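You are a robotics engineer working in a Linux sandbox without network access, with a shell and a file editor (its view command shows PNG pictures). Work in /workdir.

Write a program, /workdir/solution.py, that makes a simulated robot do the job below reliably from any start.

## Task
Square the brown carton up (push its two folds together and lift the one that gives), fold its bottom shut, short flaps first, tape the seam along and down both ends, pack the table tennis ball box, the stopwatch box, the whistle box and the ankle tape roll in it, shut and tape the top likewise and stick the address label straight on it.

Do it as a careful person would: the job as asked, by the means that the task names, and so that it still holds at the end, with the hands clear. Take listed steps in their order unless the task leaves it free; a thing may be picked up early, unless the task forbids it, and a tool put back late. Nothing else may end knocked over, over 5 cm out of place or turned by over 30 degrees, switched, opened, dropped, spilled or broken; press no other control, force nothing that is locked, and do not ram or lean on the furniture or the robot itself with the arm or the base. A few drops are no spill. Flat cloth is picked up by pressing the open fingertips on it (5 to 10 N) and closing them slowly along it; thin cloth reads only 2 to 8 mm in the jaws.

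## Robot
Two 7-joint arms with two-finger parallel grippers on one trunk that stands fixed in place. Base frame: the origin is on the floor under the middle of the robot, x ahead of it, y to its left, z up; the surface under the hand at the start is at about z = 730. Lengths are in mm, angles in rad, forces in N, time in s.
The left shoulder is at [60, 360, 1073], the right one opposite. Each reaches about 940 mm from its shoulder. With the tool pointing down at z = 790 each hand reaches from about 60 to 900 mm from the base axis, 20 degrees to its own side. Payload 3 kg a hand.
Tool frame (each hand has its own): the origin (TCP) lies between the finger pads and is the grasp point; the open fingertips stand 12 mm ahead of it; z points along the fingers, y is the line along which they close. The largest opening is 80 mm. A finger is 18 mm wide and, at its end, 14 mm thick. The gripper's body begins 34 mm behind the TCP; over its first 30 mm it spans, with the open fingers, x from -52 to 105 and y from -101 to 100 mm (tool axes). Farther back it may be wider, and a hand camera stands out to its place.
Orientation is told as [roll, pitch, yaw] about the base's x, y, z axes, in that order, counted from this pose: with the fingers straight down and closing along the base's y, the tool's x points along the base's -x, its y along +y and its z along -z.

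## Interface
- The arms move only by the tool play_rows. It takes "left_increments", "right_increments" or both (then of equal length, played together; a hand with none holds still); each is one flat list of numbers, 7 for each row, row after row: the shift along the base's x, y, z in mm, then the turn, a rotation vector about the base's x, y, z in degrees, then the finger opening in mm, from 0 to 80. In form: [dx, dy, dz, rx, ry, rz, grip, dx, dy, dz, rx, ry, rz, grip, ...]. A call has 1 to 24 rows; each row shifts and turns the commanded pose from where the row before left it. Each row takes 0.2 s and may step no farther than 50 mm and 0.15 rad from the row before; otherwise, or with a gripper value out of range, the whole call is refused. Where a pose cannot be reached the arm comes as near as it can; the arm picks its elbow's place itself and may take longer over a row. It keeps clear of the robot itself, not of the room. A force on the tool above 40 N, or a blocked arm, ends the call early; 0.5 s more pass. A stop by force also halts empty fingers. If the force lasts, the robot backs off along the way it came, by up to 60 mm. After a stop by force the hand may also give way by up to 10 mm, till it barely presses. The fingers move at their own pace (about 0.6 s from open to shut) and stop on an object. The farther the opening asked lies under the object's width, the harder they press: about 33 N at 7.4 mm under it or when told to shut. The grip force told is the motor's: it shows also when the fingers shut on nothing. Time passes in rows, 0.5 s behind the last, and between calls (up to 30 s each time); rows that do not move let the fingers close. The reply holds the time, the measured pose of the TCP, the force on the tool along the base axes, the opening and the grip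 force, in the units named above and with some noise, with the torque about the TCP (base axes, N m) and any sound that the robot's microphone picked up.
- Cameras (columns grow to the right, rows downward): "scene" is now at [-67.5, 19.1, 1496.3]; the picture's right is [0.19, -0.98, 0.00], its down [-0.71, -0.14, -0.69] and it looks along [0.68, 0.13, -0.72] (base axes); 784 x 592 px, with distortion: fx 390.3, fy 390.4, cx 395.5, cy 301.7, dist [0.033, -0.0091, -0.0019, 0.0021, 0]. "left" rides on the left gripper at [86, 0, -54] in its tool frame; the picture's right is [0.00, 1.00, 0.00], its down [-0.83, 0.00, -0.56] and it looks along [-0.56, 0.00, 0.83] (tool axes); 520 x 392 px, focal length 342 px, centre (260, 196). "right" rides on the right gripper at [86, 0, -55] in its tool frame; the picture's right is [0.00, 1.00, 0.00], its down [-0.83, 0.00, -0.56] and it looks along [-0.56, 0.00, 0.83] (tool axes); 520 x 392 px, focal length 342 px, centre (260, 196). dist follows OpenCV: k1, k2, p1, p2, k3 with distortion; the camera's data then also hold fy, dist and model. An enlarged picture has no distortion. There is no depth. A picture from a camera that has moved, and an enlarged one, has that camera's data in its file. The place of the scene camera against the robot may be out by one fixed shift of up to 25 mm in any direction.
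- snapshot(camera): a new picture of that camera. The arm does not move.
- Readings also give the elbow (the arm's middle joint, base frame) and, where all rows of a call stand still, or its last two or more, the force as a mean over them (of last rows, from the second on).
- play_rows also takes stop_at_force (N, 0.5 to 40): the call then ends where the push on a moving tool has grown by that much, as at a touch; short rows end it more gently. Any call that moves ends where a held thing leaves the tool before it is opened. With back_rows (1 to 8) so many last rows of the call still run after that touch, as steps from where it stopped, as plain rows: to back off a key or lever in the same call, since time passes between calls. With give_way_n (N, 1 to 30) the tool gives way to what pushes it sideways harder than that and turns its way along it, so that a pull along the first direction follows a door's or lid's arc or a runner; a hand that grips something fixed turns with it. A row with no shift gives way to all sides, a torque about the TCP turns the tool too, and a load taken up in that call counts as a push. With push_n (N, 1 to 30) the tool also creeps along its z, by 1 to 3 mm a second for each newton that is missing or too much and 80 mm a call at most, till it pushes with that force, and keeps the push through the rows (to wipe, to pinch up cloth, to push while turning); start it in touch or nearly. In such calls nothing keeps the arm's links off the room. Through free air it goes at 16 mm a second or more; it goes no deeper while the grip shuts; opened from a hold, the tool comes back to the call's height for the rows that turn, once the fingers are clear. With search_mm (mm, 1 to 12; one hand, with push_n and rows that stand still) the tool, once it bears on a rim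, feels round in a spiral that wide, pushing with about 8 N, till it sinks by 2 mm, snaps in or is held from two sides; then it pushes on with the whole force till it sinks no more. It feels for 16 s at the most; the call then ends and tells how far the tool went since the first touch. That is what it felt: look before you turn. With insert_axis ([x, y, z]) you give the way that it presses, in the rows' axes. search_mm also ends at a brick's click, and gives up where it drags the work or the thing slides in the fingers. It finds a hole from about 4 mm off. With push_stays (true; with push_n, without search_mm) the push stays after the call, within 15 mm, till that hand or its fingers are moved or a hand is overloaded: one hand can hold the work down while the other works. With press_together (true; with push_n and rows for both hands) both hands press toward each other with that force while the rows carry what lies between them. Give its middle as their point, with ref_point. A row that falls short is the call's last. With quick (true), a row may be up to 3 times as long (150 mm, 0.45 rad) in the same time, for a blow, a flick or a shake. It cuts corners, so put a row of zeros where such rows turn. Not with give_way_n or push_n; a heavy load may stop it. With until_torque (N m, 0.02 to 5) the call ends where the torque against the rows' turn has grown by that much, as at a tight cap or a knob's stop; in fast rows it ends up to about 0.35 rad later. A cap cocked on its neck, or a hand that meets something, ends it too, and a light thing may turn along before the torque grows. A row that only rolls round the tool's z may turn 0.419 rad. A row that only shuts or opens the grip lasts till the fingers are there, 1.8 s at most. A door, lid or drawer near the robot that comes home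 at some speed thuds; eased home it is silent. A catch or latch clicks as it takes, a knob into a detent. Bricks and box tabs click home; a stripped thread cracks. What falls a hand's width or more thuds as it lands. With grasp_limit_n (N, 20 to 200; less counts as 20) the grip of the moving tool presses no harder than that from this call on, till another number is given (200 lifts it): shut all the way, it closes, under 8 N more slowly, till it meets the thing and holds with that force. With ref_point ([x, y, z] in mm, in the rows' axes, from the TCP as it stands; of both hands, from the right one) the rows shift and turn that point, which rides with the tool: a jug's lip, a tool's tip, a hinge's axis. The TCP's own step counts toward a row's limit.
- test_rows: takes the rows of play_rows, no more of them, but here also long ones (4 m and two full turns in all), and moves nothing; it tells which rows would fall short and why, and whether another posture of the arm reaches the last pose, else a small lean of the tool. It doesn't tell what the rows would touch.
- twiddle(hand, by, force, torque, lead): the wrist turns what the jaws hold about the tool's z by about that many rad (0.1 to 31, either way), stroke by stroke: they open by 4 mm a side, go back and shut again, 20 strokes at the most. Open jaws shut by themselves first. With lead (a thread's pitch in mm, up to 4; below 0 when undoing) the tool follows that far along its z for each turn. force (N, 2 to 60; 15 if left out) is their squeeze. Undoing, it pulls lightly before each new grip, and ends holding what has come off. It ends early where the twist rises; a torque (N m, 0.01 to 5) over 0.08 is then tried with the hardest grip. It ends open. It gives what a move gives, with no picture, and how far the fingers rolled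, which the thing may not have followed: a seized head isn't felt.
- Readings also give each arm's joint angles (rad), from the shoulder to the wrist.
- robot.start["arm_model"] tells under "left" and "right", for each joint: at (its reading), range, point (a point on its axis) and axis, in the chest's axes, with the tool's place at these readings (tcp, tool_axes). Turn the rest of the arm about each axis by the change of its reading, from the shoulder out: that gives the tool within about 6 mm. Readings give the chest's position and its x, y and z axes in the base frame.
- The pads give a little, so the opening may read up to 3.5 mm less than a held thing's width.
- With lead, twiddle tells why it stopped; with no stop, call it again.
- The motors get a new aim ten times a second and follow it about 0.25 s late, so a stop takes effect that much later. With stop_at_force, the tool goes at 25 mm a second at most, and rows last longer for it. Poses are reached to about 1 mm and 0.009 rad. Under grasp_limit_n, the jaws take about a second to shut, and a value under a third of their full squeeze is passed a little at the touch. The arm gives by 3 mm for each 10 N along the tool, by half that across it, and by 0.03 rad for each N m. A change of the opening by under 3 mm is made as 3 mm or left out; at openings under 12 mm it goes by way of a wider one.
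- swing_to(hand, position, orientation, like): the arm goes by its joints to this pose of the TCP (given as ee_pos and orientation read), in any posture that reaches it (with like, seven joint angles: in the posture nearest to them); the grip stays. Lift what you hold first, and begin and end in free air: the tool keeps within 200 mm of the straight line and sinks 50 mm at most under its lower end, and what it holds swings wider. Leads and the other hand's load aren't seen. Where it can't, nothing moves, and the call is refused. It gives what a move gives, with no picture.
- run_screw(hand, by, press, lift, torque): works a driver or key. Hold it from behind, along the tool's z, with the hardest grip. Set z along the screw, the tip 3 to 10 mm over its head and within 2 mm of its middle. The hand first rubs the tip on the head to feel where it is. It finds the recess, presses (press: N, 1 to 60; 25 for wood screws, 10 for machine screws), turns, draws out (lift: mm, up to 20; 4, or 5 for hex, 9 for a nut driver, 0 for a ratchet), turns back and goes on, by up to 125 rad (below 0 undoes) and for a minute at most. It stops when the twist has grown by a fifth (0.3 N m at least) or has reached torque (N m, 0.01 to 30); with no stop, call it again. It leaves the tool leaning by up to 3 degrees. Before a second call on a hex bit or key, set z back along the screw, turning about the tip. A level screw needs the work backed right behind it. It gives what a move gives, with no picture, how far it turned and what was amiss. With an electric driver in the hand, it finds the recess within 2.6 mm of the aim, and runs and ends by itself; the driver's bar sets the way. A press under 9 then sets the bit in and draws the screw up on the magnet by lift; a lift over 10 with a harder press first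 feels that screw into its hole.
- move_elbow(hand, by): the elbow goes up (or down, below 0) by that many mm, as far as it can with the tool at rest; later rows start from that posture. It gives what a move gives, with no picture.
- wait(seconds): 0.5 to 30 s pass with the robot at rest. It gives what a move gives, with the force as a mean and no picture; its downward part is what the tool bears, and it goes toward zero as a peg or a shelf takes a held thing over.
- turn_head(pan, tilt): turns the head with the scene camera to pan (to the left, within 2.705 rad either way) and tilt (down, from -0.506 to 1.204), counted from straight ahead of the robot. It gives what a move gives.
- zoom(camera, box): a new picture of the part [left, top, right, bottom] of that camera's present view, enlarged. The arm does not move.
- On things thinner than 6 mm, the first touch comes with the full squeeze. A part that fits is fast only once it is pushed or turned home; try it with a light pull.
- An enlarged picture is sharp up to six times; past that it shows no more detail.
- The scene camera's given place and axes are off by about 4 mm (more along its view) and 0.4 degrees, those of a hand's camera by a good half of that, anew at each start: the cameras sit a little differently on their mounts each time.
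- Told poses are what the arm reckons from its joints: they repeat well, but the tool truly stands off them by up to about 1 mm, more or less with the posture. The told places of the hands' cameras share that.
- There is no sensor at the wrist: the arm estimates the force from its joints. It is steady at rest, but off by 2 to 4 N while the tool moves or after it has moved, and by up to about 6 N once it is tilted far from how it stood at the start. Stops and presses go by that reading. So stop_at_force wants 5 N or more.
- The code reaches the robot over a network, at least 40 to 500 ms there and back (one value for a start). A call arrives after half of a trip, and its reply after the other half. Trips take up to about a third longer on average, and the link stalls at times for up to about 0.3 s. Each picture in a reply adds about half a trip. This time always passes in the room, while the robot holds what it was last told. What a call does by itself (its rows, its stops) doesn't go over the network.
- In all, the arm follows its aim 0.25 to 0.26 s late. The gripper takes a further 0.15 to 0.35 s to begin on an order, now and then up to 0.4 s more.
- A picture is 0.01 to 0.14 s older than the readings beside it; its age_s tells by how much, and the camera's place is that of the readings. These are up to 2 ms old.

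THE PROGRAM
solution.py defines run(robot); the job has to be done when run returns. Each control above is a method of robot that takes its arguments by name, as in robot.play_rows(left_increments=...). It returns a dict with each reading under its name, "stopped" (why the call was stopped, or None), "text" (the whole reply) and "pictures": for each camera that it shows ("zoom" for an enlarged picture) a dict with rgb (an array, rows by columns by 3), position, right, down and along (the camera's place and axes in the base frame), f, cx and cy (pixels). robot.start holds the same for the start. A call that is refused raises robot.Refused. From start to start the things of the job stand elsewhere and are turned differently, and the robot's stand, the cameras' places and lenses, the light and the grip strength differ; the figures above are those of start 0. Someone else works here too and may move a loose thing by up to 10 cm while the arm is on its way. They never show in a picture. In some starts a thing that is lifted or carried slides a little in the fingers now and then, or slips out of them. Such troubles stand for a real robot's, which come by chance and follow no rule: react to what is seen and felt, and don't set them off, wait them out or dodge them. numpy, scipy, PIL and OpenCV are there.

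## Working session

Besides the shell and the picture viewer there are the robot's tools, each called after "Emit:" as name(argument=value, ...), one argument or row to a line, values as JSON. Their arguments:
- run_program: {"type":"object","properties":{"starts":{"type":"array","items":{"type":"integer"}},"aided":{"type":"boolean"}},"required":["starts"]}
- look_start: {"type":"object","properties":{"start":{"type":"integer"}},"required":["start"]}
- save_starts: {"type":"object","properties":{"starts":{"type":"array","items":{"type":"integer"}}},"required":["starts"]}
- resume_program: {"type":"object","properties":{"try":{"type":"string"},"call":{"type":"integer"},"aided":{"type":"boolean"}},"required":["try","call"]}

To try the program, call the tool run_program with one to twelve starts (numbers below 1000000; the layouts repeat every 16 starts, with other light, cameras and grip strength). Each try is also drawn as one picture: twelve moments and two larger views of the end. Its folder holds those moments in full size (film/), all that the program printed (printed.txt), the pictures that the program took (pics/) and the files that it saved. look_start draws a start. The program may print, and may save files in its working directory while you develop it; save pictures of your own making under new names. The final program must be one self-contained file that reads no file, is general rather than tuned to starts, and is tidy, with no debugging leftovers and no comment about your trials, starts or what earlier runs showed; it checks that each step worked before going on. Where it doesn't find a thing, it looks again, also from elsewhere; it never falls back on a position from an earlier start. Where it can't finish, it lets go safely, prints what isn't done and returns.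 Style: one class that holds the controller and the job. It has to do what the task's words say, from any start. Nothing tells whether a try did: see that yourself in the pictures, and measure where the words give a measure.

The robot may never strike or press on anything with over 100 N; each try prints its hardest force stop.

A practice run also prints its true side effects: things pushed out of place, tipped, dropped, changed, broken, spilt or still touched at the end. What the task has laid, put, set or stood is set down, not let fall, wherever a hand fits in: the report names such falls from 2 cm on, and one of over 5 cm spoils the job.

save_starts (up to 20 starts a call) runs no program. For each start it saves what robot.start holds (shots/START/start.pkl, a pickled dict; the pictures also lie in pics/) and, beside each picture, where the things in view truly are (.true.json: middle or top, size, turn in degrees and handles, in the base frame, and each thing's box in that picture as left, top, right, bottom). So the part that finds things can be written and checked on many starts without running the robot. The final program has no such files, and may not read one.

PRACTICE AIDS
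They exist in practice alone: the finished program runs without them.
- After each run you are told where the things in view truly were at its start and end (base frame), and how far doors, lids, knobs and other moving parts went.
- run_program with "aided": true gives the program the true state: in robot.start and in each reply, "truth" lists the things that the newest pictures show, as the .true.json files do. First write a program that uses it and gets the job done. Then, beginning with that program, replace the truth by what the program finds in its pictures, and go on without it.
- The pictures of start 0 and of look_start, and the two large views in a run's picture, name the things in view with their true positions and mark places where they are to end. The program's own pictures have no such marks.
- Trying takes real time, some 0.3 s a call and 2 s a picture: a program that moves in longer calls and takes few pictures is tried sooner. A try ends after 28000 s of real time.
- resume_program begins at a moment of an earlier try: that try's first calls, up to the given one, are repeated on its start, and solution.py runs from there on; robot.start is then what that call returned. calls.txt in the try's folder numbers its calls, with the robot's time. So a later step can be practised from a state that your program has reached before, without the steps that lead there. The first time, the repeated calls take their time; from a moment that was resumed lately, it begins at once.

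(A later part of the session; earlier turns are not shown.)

View /workdir/v/m.png

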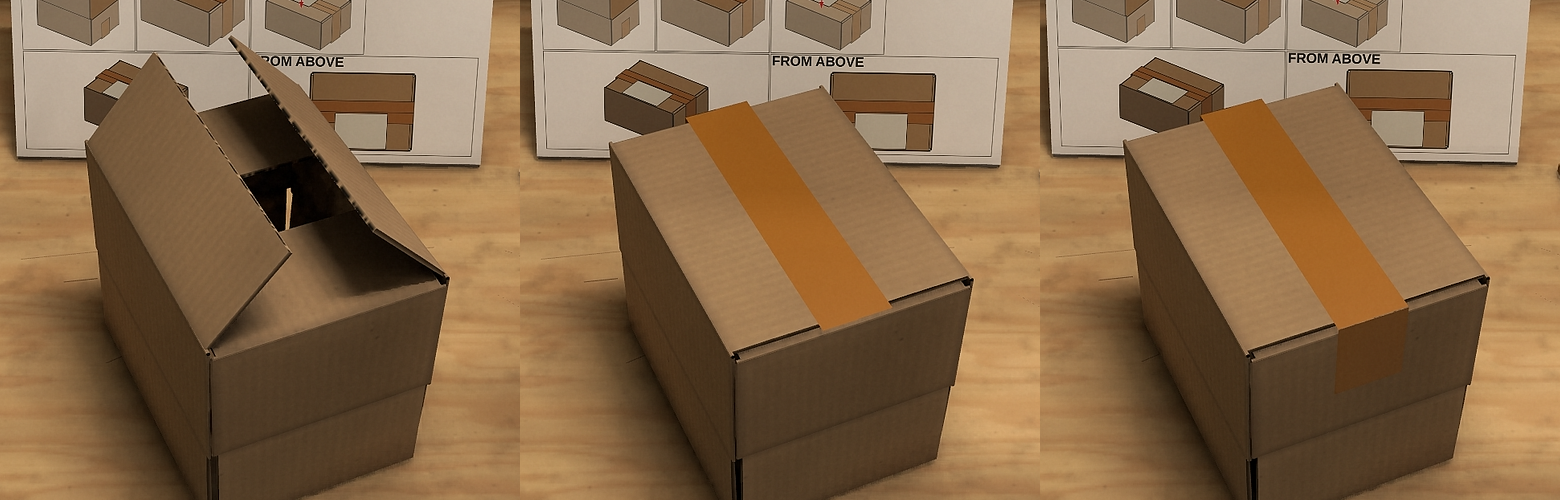

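```bash
cd /workdir && wc -l job.py && sed -n 1,330p job.py
```

```text
1364 job.py
"""Set up a flat carton, tape its bottom, pack it, tape its top and label it.

Poses are 4 x 4 matrices in the base frame; lengths are in mm and angles in degrees. The frame of the
standing carton lies midway between the creases of its upper short flaps, with x along the seam, away
from the robot. All things are found in the scene camera's pictures by fitting their edges.
"""
import itertools
from collections import namedtuple
from contextlib import suppress
from functools import partial

import cv2
import numpy as np
from scipy.ndimage import map_coordinates
from scipy.optimize import least_squares
from scipy.spatial.transform import Rotation

View = namedtuple("View", "rgb origin axes focal centre")
Fit = namedtuple("Fit", "score pose shear")
Good = namedtuple("Good", "name colour size lean height shove")

TABLE = 730.0
BOARD = 740.0
GUN_HEIGHT = 769.0
LABEL_HEIGHT = 805.0
LABEL_SIZE = (114, 76, 0.3)
LABEL_SPOT = (0, 38, 6)
FLAT_SIZE = (384, 264, 40)
CREASE_UPTURNED = 908.0
CREASE_UPRIGHT = 829.0
SAFE_HEIGHT = 1050.0
LEFT_SHOULDER = (60, 360)
WRIST_RADIUS = 335.0  # Nearer to the shoulder than this, the wrist has the elbow folded almost to its stop.
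ELBOW_LIMIT = 365.0  # Farther out, the left elbow is raised to keep it off the wall.

# The hand only fits into the middle of the carton, so it leans to set a good down off the middle, with
# the TCP at the given height, and shoves it on with the back of a finger (first lean, last lean, height).
GOODS = (Good("table tennis ball box", "blue", (125, 42, 42), 20, 779, (-8, 0, 778)),
         Good("stopwatch box", "green", (85, 52, 30), -9, 778, (24, 6, 772)),
         Good("whistle box", "yellow", (60, 40, 28), 4, 773, None),
         Good("ankle tape roll", "white", (54, 54, 38), 0, 798, None))

HANDS = ("left", "right")
SIDES = (1, -1)
DOWN = np.diag([-1.0, 1.0, -1.0, 1.0])
HOME = {hand: np.array([[-1, 0, 0, 450], [0, 1, 0, 330 * side], [0, 0, -1, 1080], [0, 0, 0, 1.0]])
        for hand, side in zip(HANDS, SIDES)}
HOME_JOINTS = [-0.1, -0.45, 0.15, 2.5, 0.05, 1.1, 0.0]
BLACK_BOX = ((-41, 0, -64), (22, 32, 36))
HAND_PARTS = (BLACK_BOX, ((0, 0, -72), (44, 204, 76)), ((65, 0, -69), (92, 32, 32)), ((0, 0, -190), (90, 90, 160)))
CORNERS = np.array(list(itertools.product((-0.5, 0.5), repeat=3)))


class Trouble(Exception):
    """A step did not go as it should."""


class Unseen(Trouble):
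    """A thing is not in the pictures."""


class Slipped(Trouble):
    """A hand no longer feels what it held."""


# Geometry

def sin(degrees):
    return np.sin(np.radians(degrees))


def cos(degrees):
    return np.cos(np.radians(degrees))


def shift(x=0.0, y=0.0, z=0.0):
    pose = np.eye(4)
    pose[:3, 3] = x, y, z
    return pose


def turn(axis, degrees):
    pose = np.eye(4)
    i, j = {"x": (1, 2), "y": (2, 0), "z": (0, 1)}[axis]
    pose[i, i] = pose[j, j] = cos(degrees)
    pose[j, i], pose[i, j] = sin(degrees), -sin(degrees)
    return pose


def placed(x, y, z, yaw):
    return shift(x, y, z) @ turn("z", yaw)


def upright(azimuth):
    """Tool orientation with the fingers down and the camera toward the azimuth."""
    return turn("z", azimuth - 180) @ DOWN


def yaw_of(pose):
    return np.degrees(np.arctan2(pose[1, 0], pose[0, 0]))


def between(first, last, part):
    """The level pose that lies this part of the way from first to last."""
    swing = yaw_of(np.linalg.inv(first) @ last)
    return placed(*(first + (last - first) * part)[:3, 3], yaw_of(first) + swing * part)


def apart(first, second):
    return np.linalg.norm((first - second)[:3, 3])


def apply(pose, points):
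    return np.asarray(points, float) @ pose[:3, :3].T + pose[:3, 3]


def local(pose, points):
    return (np.asarray(points, float) - pose[:3, 3]) @ pose[:3, :3]


def grid(*axes):
    return np.stack(np.meshgrid(*axes, indexing="ij"), -1).reshape(-1, len(axes))


def block_points(pose, size):
    return apply(pose, grid(*[np.linspace(-side / 2, side / 2, int(side / 14) + 2) for side in size]))


def block_clearance(points, pose, size):
    """Distance from a block to the nearest of the points; below 0 if one lies inside."""
    beyond = np.abs(local(pose, points)) - np.divide(size, 2)
    return (np.linalg.norm(np.maximum(beyond, 0), axis=1) + np.minimum(beyond.max(1), 0)).min(initial=100)


def hand_clearance(points, pose, grip):
    points = points[np.linalg.norm(points - apply(pose, (0, 0, -100)), axis=1) < 200]
    fingers = [((0, side * (grip + thick) / 2, z), (19, thick, 12))
               for side in SIDES for thick, z in ((15, 6), (19, -6), (23, -18), (26, -30))]
    return min(block_clearance(points, pose @ shift(*middle), size) for middle, size in (*HAND_PARTS, *fingers))


# Shapes of the things, as blocks (pose, size) and as short lines along their edges

def side_blocks(pose, long, upper=0, lower=0):
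    """One wall with its lower and upper flap; x runs along the wall, y into the carton and z up."""
    length, half = (220, 51) if long else (160, 47)
    return [(pose, (length, 3.5, 2 * half))] + [
        (pose @ shift(z=end * half) @ turn("x", -end * angle) @ shift(z=end * 40.75), (length - 5, 3.5, 81.5))
        for end, angle in ((-1, lower), (1, upper))]


def flat_blocks():
    """The flat carton on the table, with x from the fold of the upper short wall to the other fold."""
    layer = (side_blocks(shift(-190, 0, -1) @ turn("y", -2) @ shift(80) @ turn("x", 90), False)
             + side_blocks(shift(80, 0, 4.5) @ turn("x", 90), True))
    return [(shift(z=6.3) @ turn("y", half) @ pose, size) for half in (0, 180) for pose, size in layer]


def carton_blocks(flaps, lower):
    """The standing carton, with its near, far, left and right upper flaps folded in by these angles."""
    blocks = []
    for yaw, long, angle in zip((-90, 90, 180, 0), (False, False, True, True), flaps):
        blocks += side_blocks(turn("z", yaw) @ shift(0, -81.75 if long else -111.75, -47), long, angle, lower)
    return blocks


def gun_blocks(pose):
    """Handle, roll and roller of the tape gun; x runs from the middle of the handle toward the roller."""
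    return [(pose @ shift(5), (128, 22, 28)), (pose @ shift(215, -25, 0), (70, 50, 56))] + [
        (pose @ shift(131, 25) @ turn("z", yaw), (106, 44, 54)) for yaw in (0, 45, 90, 135)]


def gun_grasp(pose):
    """The hand on the tape gun, leaning back so far that the handle's end bears on it and the gun cannot droop."""
    return pose @ shift(55) @ turn("y", -17) @ DOWN


def hidden(points, blocks, eye):
    result = np.zeros(len(points), bool)
    for pose, size in blocks:
        start = local(pose, points)
        way = local(pose, eye) - start + 1e-9
        half = np.divide(size, 2) - 0.1
        limits = np.array([(-half - start) / way, (half - start) / way])
        result |= np.maximum(limits.min(0).max(1), 0) < limits.max(0).min(1)
    return result


def block_lines(blocks, eye, spacing=6.0, others=()):
    """Short pieces of those edges of the blocks that neither they nor the others hide from the eye."""
    lines = []
    for pose, size in blocks:
        for first, last in itertools.combinations(CORNERS * size, 2):
            length = np.linalg.norm(last - first)
            if np.count_nonzero(last - first) == 1 and length > spacing:
                along = (last - first) / length
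                points = first + np.outer(np.arange(spacing / 2, length, spacing), along)
                lines.append(apply(pose, np.stack([points, points + along], 1)))
    lines = np.concatenate(lines)
    return lines[~hidden(lines[:, 0], [*blocks, *others], eye)]


def circle_lines(x, y, z, radius):
    angles = np.arange(0, 360, 240 / radius)[:, None] + (0, 1)
    return np.stack([x + radius * cos(angles), y + radius * sin(angles), np.full_like(angles, z)], -1)


def gun_lines(eye):
    return np.concatenate([circle_lines(131, 25.3, 25.7, 54), circle_lines(131, 25.3, 25.7, 36.6),
                           circle_lines(237, -36, 27, 12), block_lines([(shift(5), (126, 19, 27))], eye)])


def box_lines(size, eye):
    return block_lines([(np.eye(4), size)], eye, 4)


def roll_lines(eye):
    foot = circle_lines(0, 0, -19, 27)
    return np.concatenate([circle_lines(0, 0, 19, 27), circle_lines(0, 0, 19, 14.5),
                           foot[foot[:, 0, :2] @ eye[:2] > 27 ** 2]])


def good_lines(good, eye):
    return roll_lines(eye) if good.colour == "white" else box_lines(good.size, eye)


def toppled(good):
    """The box as it would lie on a long side."""
    length, width, height = good.size
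    return good._replace(size=(length, height, width), height=good.height + width - height)


# Pictures

def make_view(picture, fix=(0, 0, 0, 0, 0, 0)):
    """A picture with its camera, moved by the shift and the rotation vector in fix."""
    axes = Rotation.from_rotvec(fix[3:], degrees=True).apply([picture[key] for key in ("right", "down", "along")])
    return View(np.ascontiguousarray(picture["rgb"]), np.add(picture["position"], fix[:3]), axes, picture["f"],
                np.array([picture["cx"], picture["cy"]]) - 0.5)


def project(view, points):
    seen = (points - view.origin) @ view.axes.T
    return seen[..., :2] / np.maximum(seen[..., 2:], 5) * view.focal + view.centre


def unproject(view, pixels, height):
    rays = (pixels - view.centre) / view.focal @ view.axes[:2] + view.axes[2]
    return view.origin + rays * (height - view.origin[2]) / rays[..., 2:]


def top_view(view, image, pose, xs, ys):
    """The image resampled on the xy plane of the pose, with rows along xs and columns along ys."""
    pixels = project(view, apply(pose, grid(xs, ys, [0]))).reshape(len(xs), len(ys), 2)
    return cv2.remap(image, pixels.astype(np.float32), None, cv2.INTER_LINEAR)


def colour_mask(view, colour):
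    red, green, blue = np.moveaxis(cv2.GaussianBlur(view.rgb.astype(np.float32), (0, 0), 1.0), 2, 0) + 6
    return {"blue": (red < 0.6 * blue) & (green < 0.8 * blue),
            "green": (red < 0.68 * green) & (blue < 0.82 * green),
            "yellow": (green - blue > 0.47 * red) & (green < 1.05 * red) & (green > 0.68 * red),
            "white": (np.minimum(red, blue) > 0.8 * np.maximum(red, green)) & (red > 80),
            "red": (green < 0.45 * red) & (green - blue < 0.14 * red),
            "brown": (blue < 0.72 * red) & (green > 0.55 * red) & (green < 0.95 * red)}[colour].astype(np.uint8)


def without_glare(view):
    return view._replace(rgb=view.rgb - (np.maximum(view.rgb.min(2, keepdims=True), 30) - 30))


def blobs(mask, smallest):
    """Outlines of the patches that are at least so many pixels wide, largest first."""
    outlines = cv2.findContours(mask, cv2.RETR_EXTERNAL, cv2.CHAIN_APPROX_NONE)[0]
    disc = cv2.getStructuringElement(cv2.MORPH_ELLIPSE, (int(smallest) | 1,) * 2)
    solid = cv2.morphologyEx(cv2.drawContours(mask.copy(), outlines, -1, 1, -1), cv2.MORPH_OPEN, disc)
    outlines = cv2.findContours(solid, cv2.RETR_EXTERNAL, cv2.CHAIN_APPROX_NONE)[0]
    return [outline[:, 0] for outline in sorted(outlines, key=cv2.contourArea, reverse=True)]


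def edge_maps(view):
    """For each of three blurs, the strength (0 to 1) of the picture's edges in eight directions."""
    image = cv2.GaussianBlur(view.rgb.astype(np.float32), (0, 0), 0.9)
    across, down = cv2.Sobel(image, -1, 1, 0) / 8, cv2.Sobel(image, -1, 0, 1) / 8
    slopes = np.array([np.linalg.norm(across * float(sin(angle)) - down * float(cos(angle)), axis=2)
                       for angle in np.arange(0, 180, 22.5)]) / (cv2.blur(image.mean(2), (41, 41)) + 25)
    slopes = np.maximum(slopes - np.roll(slopes, 4, 0), 0)
    slopes /= slopes + 0.04
    return {blur: np.array([cv2.GaussianBlur(layer, (0, 0), blur) for layer in slopes]) for blur in (4, 2, 0.7)}


def support(view, layers, lines, points):
    """Mean strength, at the points, of edges that run like the lines."""
    along = project(view, lines[:, 1]) - project(view, lines[:, 0])
    layer = np.round(np.arctan2(along[:, 1], along[:, 0]) * 8 / np.pi) % 8
    columns, rows = np.moveaxis(project(view, points), -1, 0)
    return map_coordinates(layers, np.broadcast_arrays(layer, rows, columns), order=1).mean(-1)


def fit_lines(view, maps, lines, place, guess, steps, reach):
    """Score and parameters, within reach of the guess, at which place(parameters, points) puts the lines on edges."""
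    best = np.array(guess, float)
    counts = np.ceil(np.divide(reach, steps))
    for blur, scale in ((4, 1), (2, 0.5), (0.7, 0.25), (0.7, 0.1), (0.7, 0.04)):
        now = np.stack([place(best[None], lines[:, end])[0] for end in (0, 1)], 1)
        trials = best + grid(*[np.arange(-count, count + 1) for count in counts]) * steps * scale
        scores = np.concatenate([support(view, maps[blur], now, place(part, lines[:, 0]))
                                 for part in np.array_split(trials, len(trials) // 300 + 1)])
        best, counts = trials[scores.argmax()], 2 * (counts > 0)
    return scores.max(), best


def fit_pose(view, maps, shape, pose, reach, swing, shear=0):
    """Slide, turn and shear a thing on its level, from the pose on; shape(eye) gives its lines."""
    def place(trials, points):
        dx, dy, yaw, skew = trials.T[..., None]
        x, y = points[:, 0] + points[:, 1] * sin(skew), points[:, 1] * cos(skew)
        return np.stack(np.broadcast_arrays(dx + x * cos(yaw) - y * sin(yaw), dy + x * sin(yaw) + y * cos(yaw),
                                            points[:, 2] + pose[2, 3]), -1)

    lines = shape(local(pose, view.origin))
    step = 7 * np.linalg.norm(pose[:3, 3] - view.origin) / view.focal
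    angle = np.degrees(step / np.linalg.norm(lines[:, 0, :2], axis=1).mean())
    score, (x, y, yaw, skew) = fit_lines(view, maps, lines, place, (*pose[:2, 3], yaw_of(pose), 0),
                                         (step, step, angle, 2 * angle), (reach, reach, swing, shear))
    return Fit(score, placed(x, y, pose[2, 3], yaw), skew)


def best_fit(fits):
    return max(fits, key=lambda fit: fit.score, default=Fit(0, None, 0))
```

```bash
cd /workdir && sed -n 330,700p job.py
```

```text
    return max(fits, key=lambda fit: fit.score, default=Fit(0, None, 0))


def fit_black_box(view, tool):
    """Score, true place and pixel of the black box on a hand."""
    pose = tool @ shift(*BLACK_BOX[0])
    lines = block_lines([(pose, BLACK_BOX[1])], view.origin, 2)
    score, offset = fit_lines(view, edge_maps(view), lines,
                              lambda trials, points: points + (trials @ view.axes[:2])[:, None],
                              (0, 0), (1.5, 1.5), (48, 48))
    return score, pose[:3, 3], project(view, pose[:3, 3] + offset @ view.axes[:2])


def flap_angle(view, maps, carton, flaps, lower, index):
    """The angle by which one upper flap is seen to be folded in; of two that look alike, the one expected."""
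    def score(angle):
        blocks = [(carton @ pose, size)
                  for pose, size in carton_blocks([*flaps[:index], angle, *flaps[index + 1:]], lower)]
        lines = block_lines([blocks[3 * index + 2]], view.origin, others=blocks)
        weight = np.sqrt(len(lines)) * (1.4 if abs(angle - flaps[index]) < 7 else 1)
        return (support(view, maps[2], lines, lines[:, 0]) - 0.12) * weight if len(lines) else 0

    return max(range(-8, 92, 2), key=score)


def guess_flat(view):
    """Poses at which the flat carton may lie, told by the two dark slots between its flaps."""
    grey = view.rgb.mean(2).astype(np.float32)
    dark = np.minimum(1 - grey / (cv2.morphologyEx(grey, cv2.MORPH_CLOSE, np.ones((9, 9))) + 1), 0.4)
    layers = np.dstack([dark, colour_mask(view, "brown")])
    span = np.arange(-440, 441, 2.5)
    guesses = []
    for yaw in np.arange(-135, 45, 1.5):
        pose = placed(570, -20, TABLE + 10, yaw)
        dark, brown = cv2.split(top_view(view, layers, pose, span, span))
        line = cv2.blur(dark, (13, 2))
        slots = np.min([np.roll(line, offset, 1) for offset in (-43, -29, 29, 43)], 0)
        score = (slots - cv2.blur(dark, (33, 3))) * (cv2.blur(brown, (95, 120)) > 0.85)
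        row, column = np.unravel_index(score.argmax(), score.shape)
        guesses.append((score[row, column], pose @ shift(span[row] - 1, span[column], -10)))
    guesses.sort(key=lambda guess: -guess[0])
    return [slot @ turn("z", way) @ shift(30) for _, slot in guesses[:10] for way in (0, 180)]


def guess_gun(view):
    """Poses at which the tape gun may lie, told by its red hub and its red handle."""
    outlines = [unproject(view, outline, GUN_HEIGHT + 20)[:, :2].astype(np.float32)
                for outline in blobs(colour_mask(view, "red"), view.focal / 90)[:5]]
    parts = [(np.array(middle), max(size)) for middle, size, _ in map(cv2.minAreaRect, outlines)]
    return [placed(*hub, GUN_HEIGHT, np.degrees(np.arctan2(*(hub - handle)[::-1])) - 6.5) @ shift(-135, -23)
            for (hub, width), (handle, length) in itertools.permutations(parts, 2)
            if 55 < width < 100 < length < 200 and 100 < np.linalg.norm(hub - handle) < 170]


def guess_label(view):
    """Pose at which the label may lie: a white patch with the dark feeder showing below it."""
    xs, ys = np.arange(380, 1000, 4.0), np.arange(-460, 461, 4.0)
    picture = top_view(view, view.rgb, shift(z=LABEL_HEIGHT), xs, ys).astype(np.float32)
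    contrast = cv2.blur(picture[..., 2], (17, 27))[20:] - 1.5 * cv2.blur(picture[..., 0], (15, 7))[:-20]
    row, column = np.unravel_index(contrast.argmax(), contrast.shape)
    return [placed(xs[row + 20], ys[column], LABEL_HEIGHT, yaw) for yaw in (-30, 0, 30)]


def guess_box(view, colour, height):
    """Poses at which a box of this colour may stand, with its middle at the height."""
    mask = cv2.morphologyEx(colour_mask(view, colour), cv2.MORPH_CLOSE, np.ones((5, 5)))
    return [placed(*unproject(view, outline.mean(0), height), yaw)
            for outline in blobs(mask, view.focal / 80)[:3] for yaw in range(0, 180, 30)]


def guess_roll(view, height, xs, ys):
    """Pose at which the roll may stand, with its middle at the height: a white ring round a dark core."""
    white = np.log(top_view(view, view.rgb.min(2), shift(z=height + 19), xs, ys) + np.float32(20))
    ring = np.min([np.roll(white, (round(10 * cos(angle)), round(10 * sin(angle))), (0, 1))
                   for angle in range(0, 360, 30)], 0)
    contrast = 1.5 * ring - cv2.dilate(white, np.ones((7, 7)))
    row, column = np.unravel_index(contrast.argmax(), contrast.shape)
    return [shift(xs[row], ys[column], height)]


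def seen_off(view, good, pose):
    """How far from the pose a close picture shows a good."""
    span = np.arange(-110, 111, 2.0)
    if good.colour == "white":
        return apart(guess_roll(view, pose[2, 3], pose[0, 3] + span, pose[1, 3] + span)[0], pose)
    seen = cv2.morphologyEx(colour_mask(without_glare(view), good.colour), cv2.MORPH_OPEN, np.ones((7, 7)))
    outline = cv2.convexHull(project(view, apply(pose, CORNERS * good.size)).astype(np.int32))
    top = pose @ shift(z=good.size[2] / 2)
    patches = [np.argwhere(top_view(view, mask, top, span, span[30:-30]))
               for mask in (seen, cv2.fillConvexPoly(0 * seen, outline, 1))]
    if len(patches[0]) < len(patches[1]) / 10:
        return np.inf
    return np.linalg.norm(np.subtract(*(np.percentile(patch, (1, 99), axis=0).sum(0) for patch in patches)))


def table_front(view):
    """The x of the table's near edge, where the bright wood begins."""
    xs = np.arange(100, 700, 2.0)
    wood = top_view(view, view.rgb[..., 0] * colour_mask(view, "brown"), shift(z=TABLE), xs, np.arange(-450, 451, 4.0))
    light = np.percentile(wood, 80, axis=1)
    return xs[np.argmax(light > 0.77 * np.percentile(light, 92))]


def table_clutter(view, front):
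    """Points on the outlines of all that lies on the table and is not brown."""
    xs, ys = np.arange(front + 10, 1100, 3.0), np.arange(-560, 600, 3.0)
    covered = top_view(view, 1 - colour_mask(view, "brown"), shift(z=BOARD), xs, ys)
    covered = cv2.dilate(cv2.morphologyEx(covered, cv2.MORPH_OPEN, np.ones((7, 5))), np.ones((3, 3)))
    rows, columns = np.nonzero(covered - cv2.erode(covered, np.ones((3, 3))))
    return np.column_stack([xs[rows], ys[columns], np.full(len(rows), BOARD)])[::2]


def bare_wood(view, pose):
    """Whether the picture shows the table, rather than a board or a good, at the place of the pose."""
    span = np.arange(-20, 21, 4.0)
    wood = colour_mask(view, "brown") * (1 - colour_mask(view, "yellow"))
    return top_view(view, wood, shift(*pose[:2, 3], BOARD), span, span).mean() > 0.6


def taped_part(view, pose, xs):
    """How much of the x axis of the pose is covered by tape, which is brighter or more orange than the card."""
    picture = np.log(cv2.blur(top_view(view, view.rgb, pose, xs, np.arange(-60, 61, 2.0)) + np.float32(5), (3, 3)))
    left, middle, right = (np.median(picture[:, start:start + 13], 1) for start in (0, 24, 48))
    red, _, blue = (middle - (left + right) / 2).T
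    return np.mean(np.maximum(red, red - blue) > 0.12)


class Packer:
    """The controller of the two arms and the job that they do."""

    def __init__(self, robot):
        self.robot = robot
        self.state = robot.start
        self.aim = {hand: self.tool(hand) for hand in HANDS}
        self.grip = dict.fromkeys(HANDS, 80.0)
        self.taken_from = {}
        self.lifted = set()
        self.first_place = {}
        self.fix = np.zeros(6)
        self.scene = None
        self.overview = None
        self.front = None
        self.clutter = None
        self.obstacles = {}
        self.site = None
        self.finger_room = 54
        self.carton = None
        self.shear = 0.0
        self.flaps = [0, 0, 0, 0]

    # Moving

    def tool(self, hand):
        pose = shift(*self.state[hand + "_ee_pos"])
        pose[:3, :3] = Rotation.from_euler("xyz", self.state[hand + "_orientation"]).as_matrix()
        return pose @ DOWN

    def width(self, hand):
        return self.state[hand + "_gripper_width"]

    def heard(self, sound):
        return any(line.startswith("heard") and sound in line for line in self.state["text"].splitlines())

    def move(self, left=None, right=None, speed=40, hold=0, **options):
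        """Lead the hands through waypoints, each a pose or (pose, opening), by at most `speed` mm a row.

        Returns whether stop_at_force ended the move; any other stop is trouble.
        """
        paths = {hand: path if isinstance(path, list) else [path]
                 for hand, path in zip(HANDS, (left, right)) if path is not None}
        rows = {hand: [] for hand in paths}
        for waypoints in zip(*paths.values()):
            steps = []
            for hand, waypoint in zip(paths, waypoints):
                pose, self.grip[hand] = waypoint if isinstance(waypoint, tuple) else (waypoint, self.grip[hand])
                spin = Rotation.from_matrix(pose[:3, :3] @ self.aim[hand][:3, :3].T).as_rotvec(degrees=True)
                steps.append(np.r_[(pose - self.aim[hand])[:3, 3], spin])
                self.aim[hand] = pose
            count = int(max(max(np.linalg.norm(step[:3]) / speed, np.linalg.norm(step[3:]) / 8) for step in steps)) + 1
            for hand, step in zip(paths, steps):
                rows[hand] += [[*step / count, self.grip[hand]]] * count
        for hand in rows:
            rows[hand] += [[0] * 6 + [self.grip[hand]]] * hold
        while any(rows.values()):
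            count = self.rows_at_once(rows)
            if self.play({hand: rows[hand][:count] for hand in rows}, options):
                return True
            rows = {hand: rows[hand][count:] for hand in rows}
        return False

    def rows_at_once(self, rows):
        """Few where the left hand turns, since its elbow then swings out, fastest with the wrist straight."""
        if "left" not in rows:
            return 24
        turned = np.linalg.norm(np.array(rows["left"])[:24, 3:6], axis=1).cumsum()
        most = 9 if abs(self.state["left_joint angles"][5]) < 0.3 else 200 if "right" in rows else 45
        return max(np.count_nonzero(turned < most), 2)

    def play(self, rows, options):
        if "left" in rows and self.state["left_elbow"][1] > max(ELBOW_LIMIT, self.state["left_ee_pos"][1]):
            self.robot.move_elbow(hand="left", by=100)
        self.state = self.robot.play_rows(
            **{hand + "_increments": np.ravel(rows[hand]).astype(float).tolist() for hand in rows}, **options)
        if self.state["stopped"] or "out of reach" in self.state["text"]:
            self.aim.update({hand: self.tool(hand) for hand in rows})
        return self.check_stop()

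    def check_stop(self):
        """Whether the last call ended at a touch that was asked for; any other early end is trouble."""
        stop, text = self.state["stopped"], self.state["text"]
        if "left the tool" in text:
            self.taken_from.clear()
            raise Slipped(stop)
        if "out of reach" in text or stop and "as much as was asked" not in text:
            raise Trouble(stop or "a pose is out of reach")
        return bool(stop)

    def move_both(self, pairs, **options):
        return self.move(*map(list, zip(*pairs)), **options)

    def carry(self, stages):
        """Move both hands through stages of (pairs, speed); go on after one stop, and back out after a second."""
        way = []
        for pairs, speed in stages:
            for last_try in (False, True):
                try:
                    self.move_both(pairs, speed=speed)
                    way += pairs
                    break
                except Trouble:
                    reached = np.argmin([sum(apart(pose, self.aim[hand]) for (pose, _), hand in zip(pair, HANDS))
                                         for pair in pairs])
                    way, pairs, speed = way + pairs[:reached], pairs[reached:], speed / 2
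                    if last_try:
                        for pair in way[::-1]:
                            self.move_both([pair], speed=15)
                        raise

    def set_grip(self, hand, opening, **options):
        self.move(**{hand: (self.aim[hand], opening)}, hold=2, **options)

    def home(self, *hands):
        """Lift the hands straight up and swing them aside, into a posture with the elbows well placed."""
        for hand in hands or HANDS:
            rise = SAFE_HEIGHT - self.aim[hand][2, 3]
            if rise > 5:
                self.move(**{hand: shift(z=rise) @ self.aim[hand]})
        for hand in hands or HANDS:
            if not np.allclose(HOME[hand], self.aim[hand]):
                self.swing(hand, HOME[hand])

    def swing(self, hand, pose):
        """Take the hand to the pose by its joints, which also passes cleanly through a straight wrist."""
        orientation = Rotation.from_matrix((pose @ DOWN)[:3, :3]).as_euler("xyz").tolist()
        order = partial(self.robot.swing_to, hand=hand, position=pose[:3, 3].tolist(), orientation=orientation,
                        like=HOME_JOINTS)
        try:
            self.state = order()
        except self.robot.Refused:
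            self.move(**{hand: pose})
            self.robot.move_elbow(hand=hand, by=200)
            with suppress(self.robot.Refused):
                self.state = order()
        self.aim[hand] = self.tool(hand) if self.state["stopped"] else pose
        self.check_stop()

    def lay_down(self, hand):
        """Lower what the hand holds onto the place that it was taken from, let go of it and rise."""
        pose = self.taken_from[hand]
        self.move(**{hand: shift(z=30) @ pose}, speed=20)
        self.move(**{hand: pose}, speed=5, stop_at_force=9)
        self.set_grip(hand, min(self.width(hand) + 24, 80))
        del self.taken_from[hand]
        self.move(**{hand: shift(z=70) @ pose})

    def put_good_back(self):
        rise = max(1000 - self.aim["left"][2, 3], 0)
        self.move(left=[shift(z=rise) @ self.aim["left"], shift(z=220) @ self.taken_from["left"]])
        self.lay_down("left")

    def put_gun_back(self):
        """Take the gun, which may hang from the hand, over the carton and aside before laying it down."""
        pose = shift(z=1140 - self.aim["right"][2, 3]) @ self.aim["right"]
        self.move(right=[pose, shift(*(560, -250) - pose[:2, 3]) @ pose, HOME["right"]])
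        self.swing("right", shift(z=70) @ self.taken_from["right"])
        self.lay_down("right")
        self.swing("right", HOME["right"])

    def let_go(self):
        """Free both hands of whatever they touch or hold and take them out of the way."""
        for hand, put_back in (("right", self.put_gun_back), ("left", self.put_good_back)):
            if hand in self.taken_from and (hand == "left" or self.width(hand) > 10):
                put_back()
            else:
                self.taken_from.pop(hand, None)
                self.set_grip(hand, max(self.grip[hand], 20))
            self.home(hand)

    # Looking

    def zoom(self, point, half_width):
        """An enlarged picture from the scene camera of the surroundings of a point."""
        view = make_view(self.scene, self.fix)
        size = np.array(view.rgb.shape[1::-1])
        half = size * min(half_width * view.focal / np.linalg.norm(point - view.origin) / size[0], 0.5)
        middle = np.clip(project(view, np.array(point, float)), half, size - half)
        box = np.r_[middle - half, middle + half].astype(int).tolist()
        return self.robot.zoom(camera="scene", box=box)["pictures"]["zoom"]

    def look(self, point=(560, 40, TABLE), half_width=640):
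        return make_view(self.zoom(point, half_width), self.fix)

    def wrist_view(self, hand):
        return make_view(self.robot.snapshot(camera=hand)["pictures"][hand])

    def calibrate(self):
        """Find where the scene camera truly is by showing it the black box on each hand."""
        sights = []
        for x, y, z, tilt, azimuth in ((470, 170, 1000, 45, 90), (min(self.front + 330, 640), 110, 890, 55, 60)):
            self.move_both([[shift(x, side * y, z) @ turn("x", -side * tilt) @ upright(side * azimuth)
                             for side in SIDES]])
            for hand in HANDS:
                picture = self.zoom(apply(self.tool(hand), BLACK_BOX[0]), 125)
                score, place, pixel = fit_black_box(make_view(picture), self.tool(hand))
                if score > 0.3:
                    sights.append((picture, place, pixel))
        self.home()

        def misses(fix):
            return np.concatenate([project(make_view(picture, fix), place) - pixel for picture, place, pixel in sights])

        if len(sights) < 3:
            raise Trouble("the scene camera does not see the hands")
        fix = least_squares(lambda fix: np.r_[misses(fix) / 1.4, fix[:3] / 12, fix[3:] / 0.3], np.zeros(6)).x
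        if np.abs(misses(fix)).max() > 8:
            raise Trouble("the scene camera's pictures do not fit the hands")
        self.fix = fix

    def find(self, name, guess, shape, least, half_width, reach=15, swing=15):
        """The fit of a thing: spotted in a wide picture, measured in a close one."""
        for wide in (640, 820):
            view = self.look(half_width=wide)
            maps = edge_maps(view)
            fit = best_fit(fit_pose(view, maps, shape, pose, reach, swing) for pose in guess(view))
            if fit.score > 0:
                view = self.look(fit.pose[:3, 3], half_width)
                fit = fit_pose(view, edge_maps(view), shape, fit.pose, 8, min(swing, 4))
            if fit.score > least:
                return fit
        raise Unseen(f"the {name} is not to be seen")

    def find_flat(self):
        return self.find("flat carton", guess_flat, partial(block_lines, flat_blocks()), 0.3, 300, 5, 2).pose

    def find_gun(self):
        pose = self.find("tape gun", guess_gun, gun_lines, 0.45, 300, 15, 6).pose
        self.obstacles["tape gun"] = gun_blocks(pose)
        return pose

    def find_label(self):
        pose = self.find("address label", guess_label, partial(box_lines, LABEL_SIZE), 0.55, 150).pose
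        self.obstacles["feeder"] = [(pose @ shift(12), (140, 76, 1)), (pose @ shift(25, 0, -52), (118, 120, 48))]
        return pose

    def fit_good(self, good, level):
        height = level + good.size[2] / 2
        if good.colour == "white":
            area = np.arange(self.front - 30, self.front + 480, 2.0), np.arange(-500, 660, 2.0)
            guess, swing = lambda view: guess_roll(view, height, *area), 0
        else:
            guess, swing = lambda view: guess_box(view, good.colour, height), 15
```

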